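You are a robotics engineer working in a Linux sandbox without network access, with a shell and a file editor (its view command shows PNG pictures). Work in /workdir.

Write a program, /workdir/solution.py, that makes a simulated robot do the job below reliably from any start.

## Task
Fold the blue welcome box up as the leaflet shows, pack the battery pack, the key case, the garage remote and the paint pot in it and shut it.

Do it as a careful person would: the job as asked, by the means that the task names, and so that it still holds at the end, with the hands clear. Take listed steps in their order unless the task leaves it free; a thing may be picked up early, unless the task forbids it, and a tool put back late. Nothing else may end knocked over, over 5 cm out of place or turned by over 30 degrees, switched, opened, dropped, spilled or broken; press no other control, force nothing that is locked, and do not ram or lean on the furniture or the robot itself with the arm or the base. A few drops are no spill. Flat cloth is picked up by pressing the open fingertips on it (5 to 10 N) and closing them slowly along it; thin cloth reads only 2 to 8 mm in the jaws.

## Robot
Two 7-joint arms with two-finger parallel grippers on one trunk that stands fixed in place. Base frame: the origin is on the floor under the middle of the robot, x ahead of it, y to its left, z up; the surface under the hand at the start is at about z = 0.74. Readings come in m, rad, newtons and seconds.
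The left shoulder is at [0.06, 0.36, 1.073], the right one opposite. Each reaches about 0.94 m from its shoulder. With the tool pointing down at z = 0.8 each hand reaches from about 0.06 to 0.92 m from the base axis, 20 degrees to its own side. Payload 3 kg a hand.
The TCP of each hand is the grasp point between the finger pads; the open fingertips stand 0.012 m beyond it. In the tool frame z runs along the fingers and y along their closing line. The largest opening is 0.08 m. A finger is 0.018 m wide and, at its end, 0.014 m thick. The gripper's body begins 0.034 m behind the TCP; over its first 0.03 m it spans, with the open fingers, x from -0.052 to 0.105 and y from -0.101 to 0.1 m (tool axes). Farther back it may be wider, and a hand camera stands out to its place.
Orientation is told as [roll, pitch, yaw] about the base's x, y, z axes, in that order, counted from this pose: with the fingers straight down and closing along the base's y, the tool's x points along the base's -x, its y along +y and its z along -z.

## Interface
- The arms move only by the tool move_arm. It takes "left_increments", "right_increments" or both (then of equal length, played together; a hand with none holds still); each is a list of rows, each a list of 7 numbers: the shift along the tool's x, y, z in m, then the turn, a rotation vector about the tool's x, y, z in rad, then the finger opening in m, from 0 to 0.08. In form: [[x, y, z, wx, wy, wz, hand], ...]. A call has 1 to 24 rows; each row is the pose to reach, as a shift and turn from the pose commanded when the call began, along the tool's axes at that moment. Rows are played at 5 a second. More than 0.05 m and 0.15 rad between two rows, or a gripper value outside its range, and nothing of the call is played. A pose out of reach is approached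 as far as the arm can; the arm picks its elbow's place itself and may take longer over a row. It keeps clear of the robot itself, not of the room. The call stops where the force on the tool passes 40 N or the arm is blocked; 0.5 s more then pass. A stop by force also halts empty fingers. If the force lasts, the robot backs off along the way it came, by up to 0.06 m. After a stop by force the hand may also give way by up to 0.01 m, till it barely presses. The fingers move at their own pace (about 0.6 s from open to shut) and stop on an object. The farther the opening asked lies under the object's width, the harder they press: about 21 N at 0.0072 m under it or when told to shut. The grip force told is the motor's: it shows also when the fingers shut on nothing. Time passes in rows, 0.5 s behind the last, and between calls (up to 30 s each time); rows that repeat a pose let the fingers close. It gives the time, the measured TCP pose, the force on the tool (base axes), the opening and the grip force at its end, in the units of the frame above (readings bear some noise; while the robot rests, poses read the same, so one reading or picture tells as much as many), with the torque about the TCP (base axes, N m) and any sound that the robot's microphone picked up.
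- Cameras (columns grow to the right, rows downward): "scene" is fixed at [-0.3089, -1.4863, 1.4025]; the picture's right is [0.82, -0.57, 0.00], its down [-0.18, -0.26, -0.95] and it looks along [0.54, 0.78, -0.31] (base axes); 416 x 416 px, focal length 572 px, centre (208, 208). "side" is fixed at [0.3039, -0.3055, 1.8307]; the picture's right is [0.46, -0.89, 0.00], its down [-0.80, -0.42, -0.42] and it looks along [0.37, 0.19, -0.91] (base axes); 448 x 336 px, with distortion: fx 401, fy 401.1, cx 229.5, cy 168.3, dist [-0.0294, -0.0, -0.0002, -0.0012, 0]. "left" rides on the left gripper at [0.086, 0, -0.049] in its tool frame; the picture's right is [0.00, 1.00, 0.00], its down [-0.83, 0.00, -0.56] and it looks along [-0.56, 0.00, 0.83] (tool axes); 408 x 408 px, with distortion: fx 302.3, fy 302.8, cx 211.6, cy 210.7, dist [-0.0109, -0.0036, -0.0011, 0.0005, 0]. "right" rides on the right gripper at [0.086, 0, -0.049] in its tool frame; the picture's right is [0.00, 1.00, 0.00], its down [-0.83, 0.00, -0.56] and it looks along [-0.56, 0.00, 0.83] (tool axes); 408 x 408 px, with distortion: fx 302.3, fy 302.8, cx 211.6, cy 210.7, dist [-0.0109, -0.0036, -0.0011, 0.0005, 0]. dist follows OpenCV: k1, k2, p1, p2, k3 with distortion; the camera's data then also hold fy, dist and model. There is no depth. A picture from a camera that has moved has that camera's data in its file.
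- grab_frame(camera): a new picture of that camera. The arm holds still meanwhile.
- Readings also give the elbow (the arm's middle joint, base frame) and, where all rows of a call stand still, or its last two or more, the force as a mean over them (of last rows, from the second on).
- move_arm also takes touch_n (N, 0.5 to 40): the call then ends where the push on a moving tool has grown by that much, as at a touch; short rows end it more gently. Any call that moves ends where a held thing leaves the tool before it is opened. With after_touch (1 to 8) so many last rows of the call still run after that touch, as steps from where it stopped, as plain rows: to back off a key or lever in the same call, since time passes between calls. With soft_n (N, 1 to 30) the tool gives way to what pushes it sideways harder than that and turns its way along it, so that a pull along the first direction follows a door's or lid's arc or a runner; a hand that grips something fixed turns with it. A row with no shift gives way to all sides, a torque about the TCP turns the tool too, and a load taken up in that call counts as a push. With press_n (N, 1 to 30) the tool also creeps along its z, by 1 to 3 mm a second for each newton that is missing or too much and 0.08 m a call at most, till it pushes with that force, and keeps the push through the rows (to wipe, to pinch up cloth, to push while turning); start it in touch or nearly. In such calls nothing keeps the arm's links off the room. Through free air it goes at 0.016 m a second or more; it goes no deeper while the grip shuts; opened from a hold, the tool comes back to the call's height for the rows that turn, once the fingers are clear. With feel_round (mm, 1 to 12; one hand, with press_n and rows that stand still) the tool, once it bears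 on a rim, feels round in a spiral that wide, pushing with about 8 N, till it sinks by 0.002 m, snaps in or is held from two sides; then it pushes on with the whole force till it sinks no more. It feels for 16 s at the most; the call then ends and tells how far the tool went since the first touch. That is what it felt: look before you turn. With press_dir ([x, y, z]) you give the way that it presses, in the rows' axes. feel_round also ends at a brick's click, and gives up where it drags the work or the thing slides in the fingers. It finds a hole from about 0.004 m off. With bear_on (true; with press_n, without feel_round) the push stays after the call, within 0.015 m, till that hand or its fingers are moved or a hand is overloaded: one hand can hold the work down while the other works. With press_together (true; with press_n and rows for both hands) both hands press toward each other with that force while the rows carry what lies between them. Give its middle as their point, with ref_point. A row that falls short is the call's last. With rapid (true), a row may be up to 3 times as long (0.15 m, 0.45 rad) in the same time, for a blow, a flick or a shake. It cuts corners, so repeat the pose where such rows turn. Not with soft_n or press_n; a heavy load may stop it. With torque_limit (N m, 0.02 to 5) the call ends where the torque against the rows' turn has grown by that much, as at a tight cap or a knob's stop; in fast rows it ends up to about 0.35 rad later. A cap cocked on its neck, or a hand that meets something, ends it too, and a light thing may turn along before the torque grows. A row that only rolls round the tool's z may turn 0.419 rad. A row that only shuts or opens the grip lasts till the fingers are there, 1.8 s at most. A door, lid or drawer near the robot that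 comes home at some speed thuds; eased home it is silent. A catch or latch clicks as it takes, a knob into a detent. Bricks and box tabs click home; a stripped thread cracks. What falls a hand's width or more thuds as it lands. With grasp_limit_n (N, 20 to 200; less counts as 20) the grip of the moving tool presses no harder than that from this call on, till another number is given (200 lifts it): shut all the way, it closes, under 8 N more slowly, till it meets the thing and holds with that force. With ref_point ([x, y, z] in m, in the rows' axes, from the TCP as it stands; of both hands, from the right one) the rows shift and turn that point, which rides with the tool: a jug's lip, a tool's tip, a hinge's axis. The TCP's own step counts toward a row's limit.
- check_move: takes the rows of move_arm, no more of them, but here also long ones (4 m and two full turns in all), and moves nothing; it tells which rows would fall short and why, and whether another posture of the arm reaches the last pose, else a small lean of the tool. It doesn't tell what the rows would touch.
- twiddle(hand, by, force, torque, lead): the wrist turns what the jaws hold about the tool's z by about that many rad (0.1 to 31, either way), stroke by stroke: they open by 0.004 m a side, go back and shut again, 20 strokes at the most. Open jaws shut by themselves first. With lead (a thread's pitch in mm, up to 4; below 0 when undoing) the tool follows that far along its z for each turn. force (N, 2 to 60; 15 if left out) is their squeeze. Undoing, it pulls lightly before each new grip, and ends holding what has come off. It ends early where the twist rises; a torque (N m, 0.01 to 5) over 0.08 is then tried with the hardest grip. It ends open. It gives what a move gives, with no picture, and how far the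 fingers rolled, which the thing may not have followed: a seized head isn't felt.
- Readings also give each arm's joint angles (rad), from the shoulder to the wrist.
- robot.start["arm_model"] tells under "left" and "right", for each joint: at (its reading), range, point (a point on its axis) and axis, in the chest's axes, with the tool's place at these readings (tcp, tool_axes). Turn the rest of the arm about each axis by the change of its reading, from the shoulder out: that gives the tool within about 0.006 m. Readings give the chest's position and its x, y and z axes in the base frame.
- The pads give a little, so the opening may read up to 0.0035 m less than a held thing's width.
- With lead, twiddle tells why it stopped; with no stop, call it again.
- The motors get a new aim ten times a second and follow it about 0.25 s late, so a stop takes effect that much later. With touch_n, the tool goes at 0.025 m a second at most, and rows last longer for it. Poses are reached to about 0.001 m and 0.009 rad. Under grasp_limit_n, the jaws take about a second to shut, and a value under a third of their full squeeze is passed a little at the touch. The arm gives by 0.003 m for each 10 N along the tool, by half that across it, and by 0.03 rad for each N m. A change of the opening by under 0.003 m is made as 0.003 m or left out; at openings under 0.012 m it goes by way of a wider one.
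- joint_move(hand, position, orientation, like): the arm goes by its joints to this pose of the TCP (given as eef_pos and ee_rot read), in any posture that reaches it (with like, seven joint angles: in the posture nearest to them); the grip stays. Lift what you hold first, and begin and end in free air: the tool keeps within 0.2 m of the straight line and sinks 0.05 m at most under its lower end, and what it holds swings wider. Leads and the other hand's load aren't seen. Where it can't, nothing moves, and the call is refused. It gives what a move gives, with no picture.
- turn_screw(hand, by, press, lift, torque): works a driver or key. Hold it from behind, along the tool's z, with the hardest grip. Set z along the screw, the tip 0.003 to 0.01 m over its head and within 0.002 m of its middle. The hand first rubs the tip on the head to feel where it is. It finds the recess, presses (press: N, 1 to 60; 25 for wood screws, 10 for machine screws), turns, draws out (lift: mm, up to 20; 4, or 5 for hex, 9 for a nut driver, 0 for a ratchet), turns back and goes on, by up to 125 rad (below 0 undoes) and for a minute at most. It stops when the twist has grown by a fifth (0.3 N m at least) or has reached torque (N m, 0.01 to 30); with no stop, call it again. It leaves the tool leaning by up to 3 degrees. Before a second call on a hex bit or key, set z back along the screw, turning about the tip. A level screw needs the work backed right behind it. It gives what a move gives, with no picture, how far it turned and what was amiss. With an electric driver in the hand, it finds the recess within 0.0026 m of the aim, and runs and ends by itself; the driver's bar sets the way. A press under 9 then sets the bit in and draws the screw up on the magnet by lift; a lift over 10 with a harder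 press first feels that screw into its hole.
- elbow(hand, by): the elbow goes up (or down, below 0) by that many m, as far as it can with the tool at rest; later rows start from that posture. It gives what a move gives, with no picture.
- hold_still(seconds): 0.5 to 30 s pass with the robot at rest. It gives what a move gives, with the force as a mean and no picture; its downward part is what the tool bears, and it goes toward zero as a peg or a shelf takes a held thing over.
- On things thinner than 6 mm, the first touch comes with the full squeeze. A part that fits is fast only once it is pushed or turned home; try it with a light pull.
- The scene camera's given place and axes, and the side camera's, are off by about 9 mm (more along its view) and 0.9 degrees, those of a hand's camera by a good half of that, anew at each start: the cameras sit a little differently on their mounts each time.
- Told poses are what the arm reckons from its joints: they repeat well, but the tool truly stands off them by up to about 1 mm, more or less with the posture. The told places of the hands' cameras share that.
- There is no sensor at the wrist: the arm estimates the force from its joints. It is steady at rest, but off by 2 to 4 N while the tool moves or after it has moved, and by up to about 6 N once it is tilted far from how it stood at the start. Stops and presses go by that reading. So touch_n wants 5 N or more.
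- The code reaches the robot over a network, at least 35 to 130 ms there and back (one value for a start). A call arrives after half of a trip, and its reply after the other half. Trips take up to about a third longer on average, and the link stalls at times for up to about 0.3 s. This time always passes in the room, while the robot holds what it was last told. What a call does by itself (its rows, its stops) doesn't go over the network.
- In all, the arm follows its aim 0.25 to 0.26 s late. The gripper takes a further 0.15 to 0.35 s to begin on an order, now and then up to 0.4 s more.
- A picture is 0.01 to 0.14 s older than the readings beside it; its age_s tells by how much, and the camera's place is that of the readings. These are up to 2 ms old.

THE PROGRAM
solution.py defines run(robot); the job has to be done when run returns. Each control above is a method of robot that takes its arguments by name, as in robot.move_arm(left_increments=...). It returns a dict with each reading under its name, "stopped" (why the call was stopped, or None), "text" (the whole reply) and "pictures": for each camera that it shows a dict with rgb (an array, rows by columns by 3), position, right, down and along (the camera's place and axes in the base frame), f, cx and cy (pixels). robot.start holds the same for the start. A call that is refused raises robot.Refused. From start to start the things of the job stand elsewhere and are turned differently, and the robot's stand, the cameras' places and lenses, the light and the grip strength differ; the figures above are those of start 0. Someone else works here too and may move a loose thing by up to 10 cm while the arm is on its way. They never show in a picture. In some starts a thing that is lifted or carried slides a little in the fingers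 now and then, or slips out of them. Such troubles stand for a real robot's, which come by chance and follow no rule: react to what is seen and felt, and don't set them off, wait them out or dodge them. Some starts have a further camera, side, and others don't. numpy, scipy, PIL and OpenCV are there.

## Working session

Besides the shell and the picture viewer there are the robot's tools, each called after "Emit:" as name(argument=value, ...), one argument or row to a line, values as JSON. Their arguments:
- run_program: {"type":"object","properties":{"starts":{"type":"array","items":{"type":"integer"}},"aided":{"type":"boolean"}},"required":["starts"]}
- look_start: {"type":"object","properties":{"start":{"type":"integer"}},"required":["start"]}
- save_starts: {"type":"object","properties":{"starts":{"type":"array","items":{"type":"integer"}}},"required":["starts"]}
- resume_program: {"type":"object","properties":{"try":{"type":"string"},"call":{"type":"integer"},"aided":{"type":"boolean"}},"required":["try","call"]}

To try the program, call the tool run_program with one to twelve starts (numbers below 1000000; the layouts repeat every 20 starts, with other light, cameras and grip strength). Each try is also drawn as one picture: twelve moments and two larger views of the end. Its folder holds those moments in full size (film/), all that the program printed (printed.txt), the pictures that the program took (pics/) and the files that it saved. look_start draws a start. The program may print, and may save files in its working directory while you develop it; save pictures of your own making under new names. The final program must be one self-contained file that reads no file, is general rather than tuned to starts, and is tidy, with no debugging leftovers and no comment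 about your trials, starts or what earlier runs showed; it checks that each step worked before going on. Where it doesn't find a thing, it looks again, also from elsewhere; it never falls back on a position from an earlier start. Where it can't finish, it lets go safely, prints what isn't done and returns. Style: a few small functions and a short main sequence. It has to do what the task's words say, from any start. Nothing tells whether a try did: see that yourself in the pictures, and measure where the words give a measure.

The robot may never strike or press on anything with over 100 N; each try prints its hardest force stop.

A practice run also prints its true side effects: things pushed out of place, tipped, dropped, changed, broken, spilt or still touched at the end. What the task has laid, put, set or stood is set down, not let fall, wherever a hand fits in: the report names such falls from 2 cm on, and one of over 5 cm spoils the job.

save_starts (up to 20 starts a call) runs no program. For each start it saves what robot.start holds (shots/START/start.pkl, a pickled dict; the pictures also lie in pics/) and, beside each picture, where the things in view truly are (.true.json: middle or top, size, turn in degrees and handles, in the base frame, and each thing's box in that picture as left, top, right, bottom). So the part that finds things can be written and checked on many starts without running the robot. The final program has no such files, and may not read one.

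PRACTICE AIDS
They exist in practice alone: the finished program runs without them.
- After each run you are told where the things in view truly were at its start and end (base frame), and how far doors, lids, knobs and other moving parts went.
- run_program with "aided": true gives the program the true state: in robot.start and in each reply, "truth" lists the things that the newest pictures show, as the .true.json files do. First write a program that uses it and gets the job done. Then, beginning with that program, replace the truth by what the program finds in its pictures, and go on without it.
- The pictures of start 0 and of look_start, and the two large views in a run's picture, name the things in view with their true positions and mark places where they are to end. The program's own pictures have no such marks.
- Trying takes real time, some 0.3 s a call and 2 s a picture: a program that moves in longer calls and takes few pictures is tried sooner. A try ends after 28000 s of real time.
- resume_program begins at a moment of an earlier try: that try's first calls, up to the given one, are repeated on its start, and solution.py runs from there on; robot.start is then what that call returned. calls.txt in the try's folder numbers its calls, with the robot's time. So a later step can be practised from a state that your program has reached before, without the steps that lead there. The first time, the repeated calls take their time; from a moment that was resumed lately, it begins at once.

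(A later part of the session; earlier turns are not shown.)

```bash
cd /workdir && cat src/c_vision.py
```

```text
# ---------------------------------------------------------------- seeing

CELL = 2.0  # of maps of the table
MAP_ORIGIN = vec(0, -900)
MAP = MAP_ORIGIN + CELL * np.stack(np.meshgrid(np.arange(550), np.arange(900)), axis=-1)
THINGS = {  # length, width, height
    "battery pack": (60, 53, 17),
    "key case": (70, 45, 18),
    "garage remote": (66, 34, 16),
    "paint pot": (42, 42, 20),
}


def at_height(points, z):
    return np.insert(np.asarray(points, float), 2, z, axis=-1)


def grown(mask, size):
    return cv2.dilate(mask.astype(np.uint8), np.ones((size, size))) > 0


def distance_to(mask):
    return np.clip(cv2.distanceTransform((~mask).astype(np.uint8), cv2.DIST_L2, 0) - 0.5, 0, 999)


def lookup(image, pixels):
    return map_coordinates(image, np.moveaxis(pixels, -1, 0)[::-1], order=1, mode="nearest")


def on_map(chart, points):
    return lookup(np.float32(chart), (points[..., :2] - MAP_ORIGIN) / CELL)


def drawn(shapes, size=MAP.shape[:2], origin=MAP_ORIGIN):
    """A map of the convex hulls of the given sets of points."""
    image = np.zeros(size, np.uint8)
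    for points in shapes:
        cv2.fillConvexPoly(image, cv2.convexHull(np.int32((points[:, :2] - origin) / CELL * 16)), 1, shift=4)
    return image > 0


class View:
    """A picture of a hand's camera, with its pixels sorted into card, table and the rest."""

    def __init__(self, picture, mount):
        self.picture, self.mount = picture, mount
        red, green, blue = cv2.split(cv2.GaussianBlur(np.float32(picture["rgb"]), (0, 0), 0.7) + 6)
        cool, redness = np.log(blue / np.sqrt(red * green)), np.log(red / green)
        woody = (cool > -0.6) & (cool < -0.2) & (green > 60)
        tone, light = (np.median(cool[woody]), np.median(green[woody])) if woody.any() else (-0.35, 150)
        warm = (cool < tone + ramp(green, (225, 0.15), (260, 0.25))) & (green > 0.4 * light)
        self.yellow = (cool < tone - 0.5) & (redness < 0.4) & (green > 0.25 * light)
        self.red = (redness > 0.4) & (red > 0.6 * light)
        wood = warm & ~self.yellow & ~self.red
        self.card = (blue > red) & grown((cool > tone + 0.75) & (redness < -0.3), 5)
        self.table = ~self.card & (wood | grown(wood, 5) & grown(self.card, 7))
        self.off_edge = distance_to(self.card) - distance_to(self.table)

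    def camera(self):
        axes = np.array([self.picture[key] for key in ("right", "down", "along")]).T
        place = 1000 * np.array(self.picture["position"]) - TABLE * Z + axes @ self.mount[:3]
        return place, axes @ rot(self.mount[3:], 1)

    def project(self, points):
        (place, axes), data = self.camera(), self.picture
        x, y, z = np.moveaxis((points - place) @ axes, -1, 0)
        x, y = np.clip([x, y] / np.maximum(z, 1), -1, 1)
        k1, k2, p1, p2, k3 = data.get("dist", np.zeros(5))
        r2 = x * x + y * y
        scale = 1 + r2 * (k1 + r2 * (k2 + r2 * k3)) + 2 * p1 * y + 2 * p2 * x
        return np.stack([data["cx"] + data["f"] * (x * scale + p2 * r2),
                         data["cy"] + data.get("fy", data["f"]) * (y * scale + p1 * r2)], axis=-1)

    def mapped(self, image, z=0, grid=MAP):
        """The image as it would look from straight above if all in it lay at height z."""
        return cv2.remap(np.float32(image), np.float32(self.project(at_height(grid, z))), None, cv2.INTER_LINEAR)

    def votes(self):
        return self.mapped(1.0 * self.card - self.table)

    def shadows(self, box, points=CORNERS):
        """The places on the table that the points of each panel hide."""
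        eye = self.camera()[0]
        return [(eye + (p - eye) * eye[2] / np.maximum(eye[2] - p[:, 2:], 10))[:, :2] for p in box.folded(points, eye)]

    def edges(self, box):
        return self.project(np.vstack(box.folded(EDGES, self.camera()[0])))

    def outline(self, box):
        """Which edge points should show against the table, and by how many pixels they miss."""
        pixels, flat = self.edges(box), np.vstack(self.shadows(box, EDGES))
        known = np.pad((self.card | self.table)[2:-2, 2:-2], 2)
        shown = lookup(distance_to(~known), pixels) > 2
        for shadow in self.shadows(box):
            shown &= (at_height(flat, 1) @ ConvexHull(shadow, qhull_options="QJ").equations.T).max(axis=1) > -0.1
        beside = grown(~grown(drawn(self.shadows(box)), 3), 7)
        shown &= on_map(beside, flat) > 0
        return np.flatnonzero(shown), np.abs(lookup(self.off_edge, pixels[shown]))


def search_box(box, views):
    """Finds the box roughly, anywhere on the table."""
    votes = np.pad(np.clip(sum(view.votes() for view in views), -1, 1)[::2, ::2], 100)
    matches = []
    for yaw in range(0, 360, 3):
        shape = drawn(box.moved(vec(0, 0, yaw)).folded(), (402, 402), vec(-400, -400))[::2, ::2]
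        template = np.float32(2.0 * shape - grown(shape, 15))
        _, score, _, cell = cv2.minMaxLoc(cv2.matchTemplate(votes, template, cv2.TM_CCORR))
        matches.append((score, *(MAP_ORIGIN + 2 * CELL * np.array(cell)), yaw))
    _, x, y, yaw = max(matches)
    box.place = vec(x, y, (yaw + 90) % 180 - 90)
    box.lid_side *= -1 if 90 <= yaw < 270 else 1


def search_angle(box, views, name, choices):
    """Sets a crease to the choice that suits the pictures best, or else what was expected of it."""
    expected, votes, scores = box.angles[name], [view.votes() for view in views], []
    for box.angles[name] in choices:
        agreement = sum(vote[drawn(view.shadows(box))].sum() for view, vote in zip(views, votes))
        scores.append(agreement - 0.5 * abs(box.angles[name] - expected))
    box.angles[name] = float(choices[np.argmax(scores)])


def fit_box(box, views, creases=(), mounts=()):
    """Fits the box's place, the named creases and the given camera mounts to the card's outline."""
    prior = np.r_[box.place, [box.angles[name] for name in creases], np.zeros(6 * len(mounts))]
    spread = np.r_[50, 50, 20, [3] * len(creases), [5, 5, 5, 0.4, 0.4, 0.4] * len(mounts)]
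    values = np.concatenate([prior[:3 + len(creases)], *mounts])

    def misses(values, chosen):
        box.place = values[:3].copy()
        box.angles.update(zip(creases, values[3:]))
        for mount, new in zip(mounts, values[3 + len(creases):].reshape(-1, 6)):
            mount[:] = new
        off = [lookup(view.off_edge, view.edges(box)[some]) for view, some in zip(views, chosen)]
        return np.concatenate([*off, (values - prior) / spread])

    for gate in (25, 12, 5, 2.5, 2):
        chosen = [some[miss < gate] for some, miss in (view.outline(box) for view in views)]
        values = least_squares(misses, values, loss="soft_l1", f_scale=gate / 3, max_nfev=12, args=[chosen]).x
        misses(values, chosen)
    return [view.outline(box)[1] < 1.5 for view in views]


def name_of(yellow, red, length, width):
    if yellow > 0.3:
        return "battery pack"
    if length < 56:
        return "paint pot"
    return "garage remote" if red > 0.015 or width < 39 else "key case"


def find_things(views):
    """name: (middle, direction of the long side) of the things that lie clear in one of the pictures."""
    sightings = []
    for view in views:
        eye = view.camera()[0]
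        grid = eye[:2] + np.stack(np.meshgrid(*2 * [np.arange(-550, 550)]), axis=-1)
        ground, yellow, red = cv2.split(view.mapped(np.dstack([view.table | view.card, view.yellow, view.red]), 11, grid))
        solid = cv2.morphologyEx(np.uint8(ground < 0.5), cv2.MORPH_OPEN, np.ones((3, 3)))
        for contour in cv2.findContours(solid, cv2.RETR_LIST, cv2.CHAIN_APPROX_SIMPLE)[0]:
            if 900 < -cv2.contourArea(contour, oriented=True) < 6000:
                middle, sides, turn = cv2.minAreaRect(contour)
                slant = (grid[0, 0] + middle - eye[:2]) / eye[2]
                sides = np.array(sides) - 15 * np.abs(slant @ rot(Z, turn)[:2, :2])
                blob = cv2.fillPoly(np.zeros_like(solid), [contour], 1) > 0
                name = name_of(yellow[blob].mean(), red[blob].mean(), sides.max(), sides.min())
                misfit = np.abs(np.sort(sides)[::-1] - THINGS[name][:2]).max()
                if misfit < 12:
                    doubt = misfit + 10 * np.linalg.norm(slant)
                    sightings.append((doubt, name, grid[0, 0] + middle, turn + 90 * np.argmax(sides)))
    return {name: (middle, turn) for _, name, middle, turn in sorted(sightings, key=lambda seen: -seen[0])}


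def largest(mask):
    labels = cv2.connectedComponents(np.uint8(mask))[1]
    return mask & (labels == np.bincount(labels[mask], minlength=1).argmax())


def map_table(box, views):
    """Two maps: how far a place is inside the table's edge, and how far from the leaflet and the walls."""
    wood, blank = sum(view.mapped(view.table) for view in views) > 0.5, grown(drawn(box.folded()), 9)
    patch = wood & largest(grown(~grown(~wood, 9), 9) | blank)
    if patch.sum() < 10000:
        raise Failure("the table is not to be seen")
    top = drawn([MAP[patch]])
    leaflet = np.maximum.accumulate(largest(~grown(~top, 15) & ~grown(wood | blank, 5)), axis=1)
    free = np.maximum.accumulate(grown(top, 25)[:, ::-1], axis=1)[:, ::-1] & ~grown(leaflet, 5)
    return [CELL * (distance_to(~mask) - distance_to(mask)) for mask in (top, free)]
```

```bash
cd /workdir && cat src/d_job.py src/e_place.py
```

```text
# ---------------------------------------------------------------- hands and eyes together

FRONT, BACK = 90, -90  # the hands, by the end of the box they work at: the yaw that turns their camera outward


def pose(place, yaw, gap, lean=0):
    """At yaw 0 the fingers close along y; with a lean above 0 the wrist goes toward -y."""
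    return vec(*place), rot(X, lean) @ rot(Z, yaw) @ DOWN, gap


class Job:
    """The robot and what it has found out. Poses are given in the box's frame."""

    def __init__(self, robot):
        self.robot, self.arms, self.box = robot, Arms(robot), Box()
        self.mounts = {hand: np.zeros(6) for hand in SIDE}  # how the cameras sit off their told places
        self.offsets = {hand: np.zeros(3) for hand in SIDE}  # where each hand feels the card, less where it is seen
        self.things, self.support, self.room, self.workplace = {}, None, None, None

    def hand(self, end):
        return "right" if end * self.box.lid_side > 0 else "left"

    def in_base(self, end, place, axes, gap):
        box = self.box
        return box.to_base(place) + self.offsets[self.hand(end)], box.axes() @ axes * [1, box.lid_side, 1], gap

    def move(self, paths, step=40, **options):
        paths = {self.hand(end): [self.in_base(end, *p) for p in path] for end, path in paths.items()}
        self.arms.move(paths, step, **options)

    def hover(self, poses):
        self.arms.hover({self.hand(end): self.in_base(end, *p) for end, p in poses.items()})

    def reach(self, poses, height=85):
        """Brings the hands to free places, from above."""
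        self.arms.lift(height, map(self.hand, poses))
        self.hover({end: (vec(*place[:2], max(place[2], height)), *rest) for end, (place, *rest) in poses.items()})
        self.move({end: [p] for end, p in poses.items()}, 25)

    def give(self, end):
        return self.arms.give(self.hand(end)) @ self.box.axes()

    def height(self, end):
        return self.arms.measured(self.hand(end))[0][2] - self.offsets[self.hand(end)][2]

    def press(self, end, spot, gap=80, depth=8, yaw=None, lean=0):
        """Presses the flat card on the table, with about 2.5 N for each mm of depth."""
        level = CARD + HALF_WIDTH * abs(np.radians(lean))
        above, below = (pose((*spot, z), end if yaw is None else yaw, gap, lean) for z in (level + 5, level - depth))
        self.reach({end: above})
        self.move({end: [below]}, 3.5)
        if self.give(end)[2] < depth / 3 or self.height(end) > level + 3:
            raise Failure("the card does not lie flat under the fingers")
        self.offsets[self.hand(end)][2] += self.height(end) - level

    def look(self, hand):
        return View(self.robot.grab_frame(camera=hand)["pictures"][hand], self.mounts[hand])

    def overview(self, x=430):
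        """Pictures of the whole table."""
        self.arms.lift()
        views = []
        for shift in (130, -130):
            self.arms.hover({hand: (vec(x, 230 * side + shift, 440), rot(Y, 10) @ DOWN, 80) for hand, side in SIDE.items()})
            views += [self.look(hand) for hand in SIDE]
        return views

    def close_view(self, ends=(FRONT, BACK), yaw=None):
        stands = {FRONT: (0, -170, 170), BACK: (0, 300, 170)} if yaw is None else {FRONT: (-30, -90, 170), BACK: (-30, 250, 170)}
        self.reach({end: pose(stands[end], end if yaw is None else yaw, 80) for end in ends})
        return [self.look(self.hand(end)) for end in ends]

    def fit(self, views):
        bent = [name for name, angle in self.box.angles.items() if angle != 0]
        hits = np.concatenate(fit_box(self.box, views, bent))
        return hits.sum() > max(40, 0.6 * len(hits))

    def inspect(self, expected=(), ends=(FRONT, BACK)):
        """Looks where the box is now, and how far the creases stand that are expected at new angles."""
        self.box.angles.update(expected)
        views = self.close_view(ends)
        for name in expected:
            search_angle(self.box, views, name, np.arange(0, 111, 5))
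        if not self.fit(views):
            raise Failure("the box does not look as it should")
        return views


# ---------------------------------------------------------------- carrying things

GRIP_HEIGHT, CARRY_HEIGHT = 6, 75
SPOTS = vec((-40, 43, 0), (40, -36, 0), (40, 43, 0), (-40, -36, 0))


def look_around(job, wanted=THINGS):
    """Finds the wanted things, from further stands if need be."""
    job.things = {}
    for x in (430, 560, 340):
        seen = find_things(job.overview(x))
        job.things = {**{name: seen[name] for name in seen if on_map(job.room, seen[name][0][None]) > -20}, **job.things}
        if all(name in job.things for name in wanted):
            return
    raise Failure("not found: " + ", ".join(name for name in wanted if name not in job.things))


def footprint(job, name):
    (middle, turn), (length, width, _) = job.things[name], THINGS[name]
    return rim(symmetric((length / 2, -width / 2), (length / 2, width / 2)), 5) @ rot(Z, turn).T + vec(*middle, 0)


def choose_grip(job, name):
    """(hand, yaw, width, opening) of a grip that keeps off the leaflet, the box and the other things."""
    (middle, turn), (length, width, _) = job.things[name], THINGS[name]
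    hand = "left" if middle[1] > 0 else "right"
    card = np.vstack(job.box.folded(EDGES))
    obstacles = np.vstack([card[card[:, 2] > 8], Z, *[footprint(job, other) for other in job.things if other != name]])
    body = rim([(40, 101), (52, 0), (40, -101), (-40, -101), (-105, -30), (-105, 30), (-40, 101)], 30)
    grips = []
    for offset in range(0, 360, 90 if length > width else 15):
        twist = (turn + offset + 90 * SIDE[hand] + 180) % 360 - 180
        axes, span = rot(Z, twist - 90 * SIDE[hand]), length if offset % 180 else width
        fingers = (np.abs((obstacles - vec(*middle, 0)) @ axes)[:, :2] - (HALF_WIDTH, span / 2 + THICKNESS)).max(axis=1)
        room = on_map(job.room, body @ axes.T + vec(*middle, 0)).min() + 12
        merit = min(fingers.min(), 14) + min(room, 0) - (span - width) / 8 - ramp(abs(twist), (0, 0), (135, 0.8), (180, 6))
        grips.append((merit, hand, twist - 90 * SIDE[hand], span, np.clip(span + 2 * fingers.min() - 6, span + 6, 80)))
    return max(grips)[1:]


def pick_up(job, name):
    """Returns the hand that holds the thing and the width that it holds."""
    arms = job.arms
    arms.lift()
    for _ in range(4):
        expected, (hand, yaw, _, _) = job.things[name][0], choose_grip(job, name)
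        arms.hover({idle: pose((430, 300 * side, 200), -90 * side, 80) for idle, side in SIDE.items() if idle != hand})
        arms.hover({hand: pose((*expected, 170), yaw, 80)})
        seen = find_things([job.look(hand)])
        if name not in seen:
            raise Failure(f"the {name} is no longer where it was")
        job.things.update(seen)
        if np.linalg.norm(seen[name][0] - expected) < 20:
            break
    middle, (hand, yaw, width, gap) = job.things[name][0], choose_grip(job, name)
    height = GRIP_HEIGHT + job.offsets[hand][2] + CARD * on_map(drawn(job.box.folded()), middle[None])[0]
    arms.hover({hand: pose((*middle, CARRY_HEIGHT), yaw, gap)})
    lower(arms, hand, pose((*middle, height), yaw, gap), 22)
    arms.move({hand: [pose((*middle, height), yaw, 0)]})
    if abs(arms.gap(hand) - width) > 6:
        raise Failure(f"the fingers missed the {name}")
    arms.move({hand: [pose((*middle, CARRY_HEIGHT), yaw, 0)]}, 25)
    return hand, width


def lower(arms, hand, goal, slow):
    """Goes straight down, the last mm with care."""
    arms.move({hand: [(goal[0] + slow * Z, *goal[1:])]}, 25)
    arms.move({hand: [goal]}, 5, touch_n=12)


def set_down(job, hand, width, place, yaw):
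    arms, place = job.arms, place + (GRIP_HEIGHT + job.offsets[hand][2]) * Z
    arms.hover({hand: pose((*place[:2], CARRY_HEIGHT), yaw, 0)})
    arms.move({hand: [pose(place + 12 * Z, yaw, 0)]}, 20)
    arms.move({hand: [pose(place, yaw, 0)]}, 4)
    if abs(arms.gap(hand) - width) > 6:
        raise Failure("the thing has slipped out of the fingers")
    arms.move({hand: [pose(place, yaw, min(width + 8, 80))]})
    arms.lift(85, [hand])


def park(job, name, zone):
    """Sets a thing down on the nearest free place outside the zone."""
    hand, width = pick_up(job, name)
    others = drawn([footprint(job, other) for other in job.things if other != name])
    margins = [job.support - 60, job.room - 100, CELL * distance_to(zone) - 60, CELL * distance_to(others) - 75,
               MAP[..., 0] - 330, 780 - np.linalg.norm(MAP, axis=-1), MAP[..., 1] * SIDE[hand]]
    cost = np.linalg.norm(MAP - job.things[name][0], axis=-1) + (np.minimum(margins, 0) ** 2).sum(axis=0)
    spot = MAP.reshape(-1, 2)[cost.argmin()]
    set_down(job, hand, width, vec(*spot, 0), -90 * SIDE[hand])
    job.things[name] = spot, 90 * (width == THINGS[name][1])


def is_inside(job, name):
    return name in job.things and np.abs(job.box.from_base(vec(*job.things[name][0], 0))).max() < 75


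def pack(job, name):
    if name not in job.things:
        look_around(job, [name])
    if choose_grip(job, name)[2] > THINGS[name][1]:
        park(job, name, drawn([job.box.to_base(WORK_AREA)]))
    hand, width = pick_up(job, name)
    others = np.array([middle for other, (middle, _) in job.things.items() if other != name] + [(0, 0)])
    spot = max(job.box.to_base(SPOTS), key=lambda p: min(np.linalg.norm(others - p[:2], axis=1).min(), 70))
    set_down(job, hand, width, spot + CARD * Z, job.box.place[2] - 90 * SIDE[hand])
    job.arms.lift(230, [hand])
    del job.things[name]
    job.things.update(find_things([job.look(hand)]))
    if not is_inside(job, name):
        raise Failure(f"the {name} is not to be seen in the box")


# ---------------------------------------------------------------- getting ready

WORK_AREA = at_height(symmetric((45, -275), (165, -180), (165, 330), (75, 400)), 0)


def survey(job):
    """Finds the blank, the table and the things; the blank's outline also tells how the cameras sit."""
    views, mounts = job.overview(), list(job.mounts.values())
    search_box(job.box, views)
    if np.concatenate(fit_box(job.box, views, mounts=mounts)).sum() < 300:
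        raise Failure("the blank is not to be seen")
    close = job.close_view(yaw=0) + job.close_view()
    if any(hits.sum() < 0.6 * len(hits) for hits in fit_box(job.box, views + close, mounts=mounts)):
        raise Failure("the pictures of the blank do not agree")
    job.support, job.room = map_table(job.box, views)
    job.things = find_things(views)


def choose_workplace(job):
    """A place for the blank in easy reach, with room for the hands at the leaflet and for the elbows."""
    bounds, things = ConvexHull(WORK_AREA[:, :2]).equations.T, [footprint(job, name) for name in job.things]

    def cost(place):
        box = job.box.moved(place)
        hands = on_map(job.room, box.to_base(at_height([(240, y) for y in range(-200, 341, 60)], 0)))
        elbows = on_map(job.room, box.to_base(vec((0, 590, 0), (0, -420, 0))))
        edges = on_map(job.support, box.to_base(vec((-140, -160, 0), (-140, 320, 0))))
        lack = np.minimum(np.r_[hands.min(), elbows / 3, edges / 4], 0)
        in_the_way = sum((np.c_[box.from_base(points)[:, :2], np.ones(len(points))] @ bounds).max(axis=1).min() < 10 for points in things)
        return lack @ lack + 20 * in_the_way + np.abs(place - (540, -50 * box.lid_side, 0)) @ (1, 0.5, 3)

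    return min((vec(*place) for place in product(range(390, 600, 10), range(-140, 141, 20), range(-12, 13, 3))), key=cost)


def make_room(job):
    """Chooses where to fold, and moves the things that lie there or on the way."""
    if len(job.things) < len(THINGS):
        look_around(job)
    box, job.workplace = job.box, choose_workplace(job)
    swept = [panel for place in np.linspace(box.place, job.workplace, 12) for panel in box.moved(place).folded()]
    finger = vec(-124, 165 * PANELS[handle(job)][2][1], 0) + rim(symmetric((30, -20), (30, 20)), np.inf)
    zone = drawn([*swept, box.to_base(finger), box.moved(job.workplace).to_base(WORK_AREA)])
    for name in THINGS:
        if CELL * on_map(distance_to(zone), footprint(job, name)).min() < 8:
            park(job, name, zone)
    job.inspect()


def handle(job):
    """The ear by which the blank is slid: away from the leaflet and well on the table."""
    return "near front ear" if job.box.place[2] * job.box.lid_side > -4 else "near back ear"


def slide_blank(job, name):
    """Pinches a raised ear and slides the blank to the workplace by it."""
    box, end = job.box, FRONT if "front" in name else BACK
    grip = (-116, PANELS[name][1][1], 25)
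    job.reach({-end: pose((0, 300 * np.sign(end), 200), -end, 80), end: pose(grip, 0, 50)})
    job.move({end: [pose(grip, 0, 0)]})
    path = []
    for box.place in np.linspace(box.place, job.workplace, 12):
        path.append(job.in_base(end, *pose(grip, 0, 0)))
    job.arms.move({job.hand(end): path}, 12)
    job.move({end: [pose(grip, 0, 40)]})
    job.inspect()
    if (np.abs(box.place - job.workplace) > (8, 12, 2.5)).any():
        raise Failure("the blank did not follow the hand")
```

```bash
cd /workdir && cat src/f_fold.py src/g_shut.py src/h_main.py
```

```text
# ---------------------------------------------------------------- folding


def swung(way, angle):
    """The level direction way, turned upward by the angle."""
    return np.cos(np.radians(angle)) * way + np.sin(np.radians(angle)) * Z


def feel_edge(job, end, way, touch):
    """Moves the poses touch(push) against an edge that faces way, and learns where that edge really is."""
    job.move({end: [touch(-6)]}, 4)
    job.move({end: [touch(-4)]})
    free = job.give(end) @ way
    for push in (1.5, 3, 4.5, 6, 7.5):
        job.move({end: [touch(push)]}, 2)
        felt = job.give(end) @ way - free
        if felt > 1.5:
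            job.offsets[job.hand(end)] += (felt - push) * job.box.axes() @ way
            return
    raise Failure("the card's edge is not to be felt")


def fold_over(job, end, name, length, push, top, gap=0, lean=0):
    """The side of the fingers takes a panel's edge along upward, then pushes the panel over to the angle top."""
    (_, crease, way, _), start = PANELS[name], max(job.box.angles[name] - 1, 0)
    low = min(6, length * swung(way, start)[2] - 0.8 + lean / 6)

    def touch(angle, push, above=0):
        edge = vec(*crease, CARD / 2) + length * swung(way, angle) + CARD / 2 * swung(way, angle - 90)
        overlap = ramp(angle, (start, low), (start + 70, max(low + 1.5, 4.5))) * swung(way, max(angle, 90))
        return pose(edge - overlap + ((HALF_WIDTH if way[1] else THICKNESS) - push) * way + above * Z, end, gap, lean)

    job.reach({end: touch(start, -6, 8)})
    if start < 4:
        feel_edge(job, end, way, partial(touch, start))
    else:
        job.move({end: [touch(start, -6), touch(start, push)]}, 4)
    angles = np.r_[start + vec(0, 1.5, 4, 7, 11, 15), np.arange(start + 20, top - 10, 6), top - vec(9, 6, 4, 2, 1, 0, 0, 0)]
    job.move({end: [touch(a, ramp(a, (10, push), (50, 1.3 * push), (90, 3), (150, 0))) for a in angles]})
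    job.move({end: [touch(a, -3, 6) for a in np.arange(top - 10, 90, -12)]})


def check_angle(job, name, low, high):
    job.inspect({name: (low + high) / 2})
    if not low <= job.box.angles[name] <= high:
        raise Failure(f"the {name} stands at {job.box.angles[name]:.0f} degrees")


def fold_ear(job, name):
    """Card springs back by half, so an ear that is to stand is folded right over."""
    sign = SIGN[name.split()[0]]
    end, hold, length = (FRONT, (68 * sign, 70), 60) if "front" in name else (BACK, (33 * sign, -137), 55)
    job.press(-end, hold, lean=-8 * np.sign(end))
    if job.box.angles[name] < 3:
        job.press(end, (116 * sign, 130 * PANELS[name][2][1]), gap=0, depth=4)
    fold_over(job, end, name, length, 2.8, 169)
    check_angle(job, name, 78, 104)


def on_ear(end, sign, out, up, angle):
    """The outer finger touches an ear, out from the side's crease and up from its own; the side is at the angle."""
    point = vec(91.5 * sign, -93.2 * np.sign(end), CARD / 2) + out * swung(sign * X, angle) + up * swung(sign * X, angle + 90)
    return pose(point - 40 * sign * X, end, 80)


def push_side(job, where):
    """Pushes a side upright by its front ear. The finger slides up the ear's edge, so that friction helps."""
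    sign, start = SIGN[where], job.box.angles[where + " side"]
    job.press(BACK, (-22 * sign, 25), depth=11, lean=-8)
    job.reach({FRONT: on_ear(FRONT, sign, 54, 27, start)})
    angles = np.r_[start, start + 3, np.arange(start + 7, 90, 6), 90]
    job.move({FRONT: [on_ear(FRONT, sign, 44.5, ramp(a, (start, 27), (90, 35)), a) for a in angles]}, 8)
    job.move({FRONT: [on_ear(FRONT, sign, 40, 35, 90)] * 2})


def join_sides(job):
    """The back hand tips the half-raised near side upright from above, and ends on both back ears."""
    start = job.box.angles["near side"]
    job.reach({BACK: on_ear(BACK, -1, 44.5, 50.5, start + 4)})
    first = [on_ear(BACK, -1, 38.5, 46, angle) for angle in np.linspace(start + 2, 62, 4)]
    then = [pose(on_ear(BACK, -1, 44, up, angle)[0] + THICKNESS * X, BACK, 80) for up, angle in np.linspace((34, 67), (37.5, 90), 6)]
    job.move({BACK: first + then + [pose((0, 93, 38), BACK, 80)]}, 8)


def raise_sides(job):
    """Ends with the back hand on the box's bottom, where its palm keeps the back ears and so the sides in."""
    if job.box.angles["near side"] < 35:
        push_side(job, "near")
        job.move({FRONT: [on_ear(FRONT, -1, 47, 32, angle) for angle in range(90, 39, -10)]})
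        check_angle(job, "near side", 30, 60)
    push_side(job, "far")
    job.inspect({"far side": 90}, [BACK])
    join_sides(job)
    job.reach({FRONT: pose((0, -93, 55), FRONT, 80)}, 70)
    job.move({FRONT: [pose((0, -93, 41), FRONT, 80)]}, 5)
    job.move({FRONT: [pose((0, -93, 41), FRONT, 72)] * 2})
    if not 44 < job.height(FRONT) < 51:
        raise Failure("the sides are not upright")
    job.press(BACK, (0, 86), gap=14, depth=10)
    job.inspect({"near side": 87, "far side": 87}, [FRONT])


def front_edge(wall, top, inner, length=47.9, under=0.0):
    """A point of the inner wall when the three creases of the front are at these angles."""
    return (vec(0, -96.5, CARD / 2) + 48 * swung(-Y, wall) + 6.9 * swung(-Y, wall + top)
            + length * swung(-Y, wall + top + inner) + under * swung(-Y, wall + top + inner - 90))


def curl_front(job):
    """Takes the front up by its edge once, so that a finger will fit under it."""
    def curl(angle, push):
        return pose(front_edge(angle, 0.7 * angle, 0.6 * angle) + (0, push - 10.1, -0.7), 0, 0)

    job.reach({FRONT: pose(curl(0, -6)[0] + 8 * Z, 0, 0)})
    feel_edge(job, FRONT, -Y, partial(curl, 0))
    job.move({FRONT: [curl(a, ramp(a, (10, 4.3), (27, 7), (36, 5))) for a in (0, 0.5, 1.2, 2.5, 4, 6, 8, 10, *range(12, 37, 3))]})
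    job.move({FRONT: [curl(angle, (angle - 36) / 3) for angle in range(32, 11, -4)] + [curl(12, -15)]})
    job.box.angles["wall top"] = 8
    job.inspect({"front wall": 10}, [FRONT])


def roll_front(job):
    """Rolls the front up and over the ears, and ends astride it."""
    def roll(wall, back):
        top, inner = ramp(wall, (0, 0), (36, 25), (90, 48)), ramp(wall, (0, 0), (36, 22), (90, 42))
        point = front_edge(wall, top, inner, under=1.5) - 15 * swung(-Y, max(90, wall + top + inner))
        return pose(point - (29 + back) * Y, 0, 32)

    job.reach({FRONT: roll(10, 12)})
    job.move({FRONT: [roll(angle, 0) for angle in np.linspace(10, 66, 17)]})
    for back in (2, 4, 0):
        job.move({FRONT: [roll(angle, back) for angle in np.linspace(70, 90, 7)]})
        with suppress(Failure):
            return job.move({FRONT: [pose((0, y, z), 0, 32) for y, z in ((-89 - back, 40), (-93, 24))]}, 3, touch_n=20)
    raise Failure("the inner wall does not go down")


def latch_front(job):
    """Pinches the inner wall upright, eases the grip so that it can slide, and pushes its tabs in with the palm."""
    for gap in (7, 6, 5):
        job.move({FRONT: [pose((0, -93, 24), 0, 14)] * 2 + [pose((0, -93, 28), 0, 0)] * 6})
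        y = job.give(FRONT)[1] - 93.5
        if 7.5 < job.arms.gap(job.hand(FRONT)) < 10.5:
            job.move({FRONT: [pose((0, y, 28), 0, gap)] * 3 + [pose((0, y, -5), 0, gap)] * 5}, 3)
            if "click" in job.arms.reply["text"] or job.height(FRONT) < 5:
                return job.move({FRONT: [pose((0, y, 4), 0, gap)] + [pose((0, y, 4), 0, 30)] * 3}, 5)
        job.move({FRONT: [pose((0, -93, job.height(FRONT)), 0, 30)] * 3 + [pose((0, -93, 24), 0, 30)]}, 5)
    raise Failure("the tabs do not click home")


def seat_front(job):
    """Presses on the front wall's top, which drives its tabs fully into their slots."""
    job.reach({FRONT: pose((0, -91, 56), FRONT, 80)})
    job.move({FRONT: [pose((0, -91, 39), FRONT, 80)] * 10}, 3)
    if not 48 < job.height(FRONT) < 52.5:
        raise Failure("the front wall has not gone home")
    job.move({FRONT: [pose((0, -91, 56), FRONT, 80)]}, 6)


def fold_walls(job):
    raise_sides(job)
    for _ in range(3):
        if job.box.angles["front wall"] < 6:
            curl_front(job)
    roll_front(job)
    latch_front(job)
    seat_front(job)
    job.box.angles.update({"wall top": 86, "inner wall": 94})
    job.inspect({"front wall": 90, "near side": 88, "far side": 88})
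    if min(job.box.angles[name] for name in ("front wall", "near side", "far side")) < 78:
        raise Failure("the walls do not stay up")


def fold_flap(job):
    """The flap is left short of square: its spring against the front wall is what keeps the lid shut."""
    job.press(FRONT, (0, 185), gap=60, depth=10)
    if job.box.angles["flap"] < 3:
        job.press(BACK, (0, 350), depth=4)
    fold_over(job, BACK, "flap", 39.5, 4.8, 113, gap=80)
    check_angle(job, "flap", 45, 72)


def crack_wings(job):
    """A wing is too stiff to be lifted flat. One hand pins it down while the other tips the box toward it."""
    def tipped(sign, angle, gap=0):
        turn, pivot = rot(Y, sign * angle), vec(90 * sign, 0, CARD / 2)
        return pivot + turn @ (vec(0, -93, 6) - pivot) + ramp(angle, (0, 0), (20, 3)) * Z, turn @ DOWN, gap

    job.reach({FRONT: tipped(1, 0, 40)})
    job.move({FRONT: [tipped(1, 0)]})
    for sign in (1, -1):
        job.press(BACK, (101 * sign, 245), depth=10, yaw=-90 - 90 * sign)
        job.move({FRONT: [tipped(sign, angle) for angle in np.linspace(3, 39, 12)]})
        job.move({FRONT: [tipped(sign, angle) for angle in np.linspace(35, 0, 8)]})
    job.move({FRONT: [tipped(1, 0, 40)]})
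    job.box.angles.update(dict.fromkeys(WINGS, 8))
    job.inspect()
    seat_front(job)


def fold_wing(job, name):
    job.press(FRONT, (-12 * SIGN[name.split()[0]], 188), depth=11)
    fold_over(job, BACK, name, 38.5, 7, 176, lean=-13)
    check_angle(job, name, 81, 97)


# ---------------------------------------------------------------- shutting


def lid_corner(angle):
    """The crease between lid and flap, with the lid swung up from the table by the angle; 180 is shut."""
    return vec(0, 96.5, CARD / 2) + 48.1 * swung(Y, np.clip(angle - 10, angle / 2, 90)) + 182.9 * swung(Y, angle)


def against(point, lean):
    """The front hand with the side of its fingertips on a point."""
    return pose(point - HALF_WIDTH * swung(Y, lean), FRONT, 80, lean)


def crease_back(job):
    """Lifts the lid by its flap once, so that the back wall will rise ahead of the lid."""
    def by_flap(angle, gap=0):
        lean = ramp(angle, (10, 0), (50, 35))
        return pose(lid_corner(angle) + 16.5 * swung(Y, 90 + lean), 0, gap, lean)

    job.reach({BACK: pose((0, 329, 18), 0, 50), FRONT: pose((0, -93, 25), 0, 30)})
    job.move({BACK: [by_flap(0)], FRONT: [pose((0, -93, 25), 0, 0)]})
    job.move({BACK: [by_flap(angle) for angle in np.linspace(0, 75, 11)]})
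    job.move({BACK: [by_flap(angle) for angle in np.linspace(68, 17, 8)] + [by_flap(17, 40)]})
    job.move({FRONT: [pose((0, -93, 25), 0, 30)]})
    job.box.angles["lid"] = 1
    check_angle(job, "back wall", 2, 20)
    seat_front(job)


def swing_lid(job):
    """The back hand pushes the lid up and over, while the front hand keeps the box from sliding."""
    def behind(angle, inward=None, off=0):
        lean, gap = ramp(angle, (50, -33), (90, -25)), ramp(angle, (60, 14), (120, 70))
        if inward is None:
            inward = ramp(angle, (30, 4.5), (50, 9), (85, 20), (105, 33), (132, 35), (156, 100))
        point = lid_corner(angle) + CARD / 2 * swung(Y, max(angle - 90, lean)) - inward * swung(Y, max(angle, 90 + lean))
        return pose(point + (gap / 2 + THICKNESS + off) * swung(Y, lean), 0, gap, lean)

    stop, angles = vec(0, -98.5, 42), range(10, 131, 5)
    job.reach({FRONT: pose((0, -113, 42), FRONT, 80), BACK: pose((0, 400, 110), 0, 14)})
    job.hover({FRONT: against(stop, 15), BACK: behind(9, -75, 12)})
    job.move({BACK: [behind(9, 0, 8)]}, 15)
    job.move({BACK: [behind(a) for a in angles], FRONT: [against(stop, ramp(a, (40, 15), (90, 40))) for a in angles]})
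    job.move({FRONT: [pose((0, -200, 100), FRONT, 80, 30)]})
    job.move({BACK: [behind(angle) for angle in range(132, 157, 3)]})


def clamp(angle, y=98.5, gap=70):
    """The back hand with one fingertip behind the back wall and the other on the lid."""
    along, behind = swung(Y, angle), vec(0, y, 41)
    way = behind - lid_corner(angle)
    across = (way @ along + np.sqrt(gap ** 2 - way @ way + (way @ along) ** 2)) * along - way
    return pose(behind + across / 2, 0, gap, np.degrees(np.arctan2(-across[2], -across[1])))


def tuck_flap(job):
    """The front hand bends the flap in behind the front wall while the lid comes down, then presses the lid home."""
    def on_flap(lid, flap, out):
        return against(lid_corner(lid) + out * swung(Y, lid + flap) + CARD / 2 * swung(Y, lid + flap - 90), 20)

    angles = np.linspace(163.5, 171, 6)
    job.move({BACK: [clamp(162, 106), clamp(162)]}, 5)
    job.move({FRONT: [on_flap(162, 0, 40), on_flap(162, 45, 33)]})
    job.move({FRONT: [on_flap(162, flap, 33) for flap in range(50, 111, 5)]})
    job.move({BACK: [clamp(a) for a in angles], FRONT: [on_flap(a, 272 - a, ramp(a, (164, 32), (171, 19))) for a in angles]})
    job.move({BACK: [clamp(174)]})
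    job.move({FRONT: [pose((0, y, z), FRONT, 80, 20) for y, z in ((-113, 62), (-110, 100), (-76, 100))]}, 20)
    job.move({FRONT: [pose((0, -76, 59), FRONT, 80, 20)]}, 6)
    if job.give(FRONT)[2] > 3:
        raise Failure("the lid does not go in")
    job.move({FRONT: [pose((0, -76, 52), FRONT, 80, 20)] * 3}, 3)
    job.move({BACK: [clamp(165, 96), clamp(165, 96), clamp(160, 110)]}, 6)


def shut_lid(job):
    swing_lid(job)
    tuck_flap(job)
    job.arms.lift(130)
    job.box.angles.update({"back wall": 88, "flap": 88, "near wing": 90, "far wing": 90})
    job.inspect({"lid": 92})
    if job.box.angles["back wall"] + job.box.angles["lid"] < 176:
        raise Failure("the lid has come up again")


# ---------------------------------------------------------------- the job


def let_go(job):
    """Sets down what is carried, opens what is pinched and lifts the hands clear."""
    arms = job.arms
    for hand in SIDE:
        (place, axes, gap), width = arms.aim[hand], arms.gap(hand)
        if gap == 0 and width > 25:
            with suppress(Failure):
                arms.move({hand: [(vec(*place[:2], GRIP_HEIGHT), axes, 0)]}, 5, touch_n=10)
        if width > 1.5:
            with suppress(Failure):
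                arms.move({hand: [(*arms.measured(hand), np.clip(width + 12, 46, 80))] * 3})
    for hand in 2 * list(SIDE):
        with suppress(Failure):
            arms.lift(130, [hand])


def take_stock(job):
    """Finds the box and the things anew."""
    views, place = job.overview(), job.box.place
    job.things = find_things(views)
    if not job.fit(views):
        job.box.place = place
        search_box(job.box, views)
        job.fit(views)


def attempt(job, title, step):
    """Tries a step up to four times and tells whether it worked."""
    for earlier in range(4):
        try:
            if earlier:
                take_stock(job)
            step(job)
            return True
        except (Failure, job.robot.Refused) as failure:
            print(f"Could not {title}: {failure}.")
            let_go(job)
    return False


def steps(job):
    yield "find the blank", survey
    yield "make room", make_room
    first = handle(job)
    yield f"fold the {first}", partial(fold_ear, name=first)
    yield "slide the blank", partial(slide_blank, name=first)
    for name in EARS:
        if name != first:
            yield f"fold the {name}", partial(fold_ear, name=name)
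    yield "fold the walls", fold_walls
    yield "fold the flap", fold_flap
    yield "crease the wings", crack_wings
    for name in WINGS:
        yield f"fold the {name}", partial(fold_wing, name=name)
    for name in THINGS:
        yield f"pack the {name}", partial(pack, name=name)
    yield "crease the back wall", crease_back
    yield "shut the lid", shut_lid


def run(robot):
    job = Job(robot)
    ahead = steps(job)
    for title, step in ahead:
        if not attempt(job, title, step):
            print("Not done:", ", ".join([title, *dict(ahead)]))
            return
    print("The box is folded, packed and shut.")
```

```bash
cd /workdir && cat dev/wrap.py dev/s.sh dev/ed.py
```

```text
# ======== dev wrapper
import pickle, base64, zlib, sys, traceback
np.set_printoptions(suppress=True, precision=1, linewidth=200)
ONCE = False
LOG = open('log.txt', 'w'); SEEN = {}; CALLS = [0]; JOB = []; TRUTH = {}
def log(*a): print(*a, file=LOG, flush=True)
def fm(v, k=1): return ','.join('%.*f' % (k, x) for x in v)
FLAT = {'back wall': [(0, 120.8), (0, 96.5)], 'front wall': [(0, -120.9), (0, -96.5)], 'inner wall': [(0, -175), (0, -151.4)], 'lid': [(0, 236.3), (0, 144.6)], 'lid flap': [(0, 347.2), (0, 327.5)], 'wall top': [(0, -148.3), (0, -144.5)]}
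for n_, sg_ in (('left', -1), ('right', 1)):
    FLAT.update({n_ + ' back ear': [(sg_ * 115.5, 120.1), (sg_ * 116.3, 93.1)], n_ + ' front ear': [(sg_ * 115.6, -122.4), (sg_ * 116.3, -93.2)], n_ + ' lid wing': [(sg_ * 106, 239.4), (sg_ * 87, 236.4)], n_ + ' side': [(sg_ * 115.6, 0), (sg_ * 91.5, 0)]})
PARENT = {'inner wall': 'wall top', 'wall top': 'front wall', 'lid': 'back wall', 'lid flap': 'lid', 'left lid wing': 'lid', 'right lid wing': 'lid', 'left back ear': 'left side', 'left front ear': 'left side', 'right back ear': 'right side', 'right front ear': 'right side'}
def true_pose(P):
    A, Bq = [], []
    def flat(n): return n is None or (n in P and abs(P[n]['now']) < 2 and flat(PARENT.get(n)))
    for n, t in P.items():
        if n in FLAT and flat(PARENT.get(n)):
            A.append(FLAT[n][1]); Bq.append(t['pivot'][:2])
            if flat(n): A.append(FLAT[n][0]); Bq.append(t['centre'][:2])
    if len(A) < 3: return None
    A = np.array(A) @ [1, 1j]; Bq = np.array(Bq) @ [1000, 1000j]
    w = np.sum((Bq - Bq.mean()) * np.conj(A - A.mean())); w /= abs(w); o = Bq.mean() - w * A.mean()
    return np.array([o.real, o.imag, (np.degrees(np.angle(w)) + 90) % 180 - 90])
def short(n): return ''.join(w[0] for w in n.split())
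def changes(rep):
    P = {t['name'].replace('blue welcome box ', ''): t for t in rep.get('truth', [])}; TRUTH.update(P); out = []
    for n, t in sorted(P.items()):
        if 'now' in t and abs(t['now'] - SEEN.get(n, 0)) > 0.9:
            SEEN[n] = t['now']; out.append('%s=%.0f' % (short(n), t['now']))
    p = true_pose(P)
    if p is not None and (np.abs(p - SEEN.get('p', 0)) > (.8, .8, .25)).any(): SEEN['p'] = p; out.append('@' + fm(p))
    return out
class Spy:
    def __init__(s, robot): s.r = robot; s.start = robot.start; s.Refused = robot.Refused
    def __getattr__(s, name):
        def call(**kw):
            CALLS[0] += 1; rep = getattr(s.r, name)(**kw)
            if name != 'grab_frame': TRUTH.clear()
            s.notes = getattr(s, '__dict__').get('notes', []) + changes(rep)
            if name != 'grab_frame': s.notes += [l[:150] for l in rep['text'].split('\n') if l and not l.startswith(('clock', 'left_', 'right_', 'chest', 'right joints', 'left joints', 'stops so'))]
            return rep
        return call
def stats(): return '| before: gap %d#%d wall %d#%d j6 ' % (*SEEN.pop('gap', (0, 0)), *SEEN.pop('wall', (0, 0))) + fm([SEEN.pop('j6' + h, 0) for h in SIDE], 2)
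def balls(m, q):
    R, o, P, A = np.eye(3), np.zeros(3), [], []
    for at, p, a, v in zip(m['at'], m['point'], m['axis'], q):
        P.append(R @ (1000 * np.array(p)) + o); A.append(R @ a); T = rot(A[-1], np.degrees(v - at)); R = T @ R; o = P[-1] + T @ (o - P[-1])
    W, s, f = P[5], -A[5], A[4]
    L = [(W - 12 * s, W + 88 * s, 44), (W + 90 * s, W + 200 * f + 50 * s, 32), (W + 230 * f, W + 340 * f, 57), (P[3] - 50 * A[3], P[3] + 50 * A[3], 60), (P[6] + 10 * A[6], P[6] + 145 * A[6], 45)]
    return np.vstack([np.c_[np.linspace(a, b, 8), [r] * 8] for a, b, r in L])
_move = Arms.move
def move_(self, paths, step=40, **kw):
    try: _move(self, paths, step, **kw)
    finally:
        if paths and JOB:
            j = JOB[0]; b = j.box; names = [f.name for f in traceback.extract_stack()[:-1] if f.name not in ('move', 'inspect_', 'close_view')]
            notes = self.robot.__dict__.pop('notes', [])
            if notes or names[-1] not in ('lift', 'hover', 'reach'):
                log('  #%d' % CALLS[0], names[-1], *['%s[%s d%s F%s g%.0f]' % (h[0].upper(), fm(b.from_base(self.aim[h][0]), 0), fm(self.give(h) @ b.axes()), fm(self.reply[h + '_force'] @ b.axes(), 0), self.gap(h)) for h in paths], *notes)
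            A, B = (balls(self.robot.start['arm_model'][h], self.reply[h + '_joint angles']) for h in SIDE)
            SEEN['gap'] = min(SEEN.get('gap', (999, 0)), (int((np.linalg.norm(A[:, None, :3] - B[:, :3], axis=2) - A[:, 3:] - B[:, 3]).min()), CALLS[0]))
            SEEN['wall'] = max(SEEN.get('wall', (0, 0)), (int((A[:, 1] + A[:, 3]).max()), CALLS[0]))
            for h in SIDE:
                SEEN['j6' + h] = min(SEEN.get('j6' + h, 9), self.reply[h + '_joint angles'][5])
Arms.move = move_
_fit = Job.fit
def fit_(self, views):
    before = dict(self.box.angles); ok = _fit(self, views); p = true_pose(TRUTH); hits = [v.outline(self.box)[1] < 1.5 for v in views]
    def tn(n):
        m = {'near': 'left', 'far': 'right'} if self.box.lid_side > 0 else {'near': 'right', 'far': 'left'}
        return ' '.join({**m, 'wing': 'lid wing', 'flap': 'lid flap'}.get(w, w) for w in n.split())
    log(' FIT #%d' % CALLS[0], ok, fm(self.box.place), '' if p is None else 'err ' + fm(self.box.place - p), *['%d/%d' % (h.sum(), len(h)) for h in hits],
        *['%s=%.0f%s' % (short(tn(n)), a, '(%.0f)' % TRUTH[tn(n)]['now'] if tn(n) in TRUTH else '') for n, a in self.box.angles.items() if a != 0])
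    ims = []
    for v in views:
        im = v.picture['rgb'][..., ::-1].copy(); some, miss = v.outline(self.box)
        for q, e in zip(v.edges(self.box)[some], miss): im[int(round(q[1])), int(round(q[0]))] = (0, 255, 0) if e < 1.5 else (0, 0, 255)
        ims.append(im)
    cv2.imwrite('fit%03d.jpg' % CALLS[0], np.hstack(ims), [cv2.IMWRITE_JPEG_QUALITY, 93])
    return ok
Job.fit = fit_
_init = Job.__init__
def init_(self, robot):
    _init(self, robot); JOB.append(self)
    if RESUME:
        S = pickle.loads(zlib.decompress(base64.b64decode(RESUME))); CALLS[0] = S['calls']; SEEN['skip'] = S['title']
        self.box.__dict__.update(S['box']); self.arms.aim = S['aim']; self.arms.readings = S['readings']; self.__dict__.update(S['job'])
        for h in S['job'].get('floor', ()): self.offsets[h][2] = self.floor[h]
        self.__dict__.pop('floor', 0)
        self.support, self.room = [CELL * (distance_to(~m) - distance_to(m)) for m in S['maps']]
Job.__init__ = init_
_attempt = attempt
def attempt(job, title, *a):
    if SEEN.get('skip', title) != title: return True
    SEEN.pop('skip', None)
    log('== #%d t%.0f' % (CALLS[0], job.arms.reply['clock']), title, 'off', *[fm(o) for o in job.offsets.values()], stats())
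    if job.room is not None:
        S = dict(calls=CALLS[0], title=title, box=job.box.__dict__, aim=job.arms.aim, readings=job.arms.readings, maps=[job.support > 0, job.room > 0], job={k: v for k, v in job.__dict__.items() if k not in ('robot', 'arms', 'box', 'support', 'room')})
        open('state%03d.txt' % CALLS[0], 'w').write(base64.b64encode(zlib.compress(pickle.dumps(S))).decode())
    if STOP and title.startswith(STOP): return False
    if ONCE and not title.startswith(('find', 'make', 'pack')):
        try: a[0](job); return True
        except Failure: let_go(job); return False
    return _attempt(job, title, *a)
_finit = Failure.__init__
def finit_(self, *a): _finit(self, *a); log('!! #%d' % CALLS[0], *a)
Failure.__init__ = finit_
_run = run
def run(robot):
    _run(Spy(robot)); log('== END #%d t%.0f' % (CALLS[0], JOB[0].arms.reply['clock']), stats())
#!/bin/bash
# s.sh RUN : failures + compact step list
for d in /workdir/runs/$1_start*; do echo "--- $(basename $d) $(grep FIT $d/log.txt | sed -n '1p;$p' | awk '{printf "%s ", $4}')"
grep "^==\|^!!" $d/log.txt | awk '/^!!/{print "  [" t "]", substr($0,4,110)} /^==/{t=$0; sub(/ off .*/,"",t); sub(/^== /,"",t); sub(/ t[0-9]+/,"",t); sub(/ \|.*/,"",t); split($0,a,"before: "); split(a[2],b," "); split(b[2],g,"#"); split(b[4],w,"#"); split(b[6],j,","); if(g[2]>0){ if(mg==""||g[1]+0<mg){mg=g[1]+0;mgi=g[2]}; if(w[1]+0>mw){mw=w[1]+0;mwi=w[2]}; if(jl==""||j[1]+0<jl)jl=j[1]+0; if(jr==""||j[2]+0<jr)jr=j[2]+0}} END{print "  " t, "gap",mg "#" mgi,"wall",mw "#" mwi,"j6",jl,jr}'
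grep -c leant $d/log.txt | grep -v "^0" | sed 's/^/  LEANT x/'; tail -1 $d/printed.txt | cut -c1-50 | sed 's/^/  /'; done
def sub(p, a, b, n=1):
    p = '/workdir/' + p
    s=open(p).read(); assert s.count(a)>=1, (p,a); assert n==0 or s.count(a)==n, (p,a,s.count(a)); open(p,'w').write(s.replace(a,b))
def put(p, first, until, new):
    p = '/workdir/' + p
    s=open(p).read(); i=s.index(first); j=s.index(until, i+1) if until else len(s); open(p,'w').write(s[:i]+new+s[j:])
```

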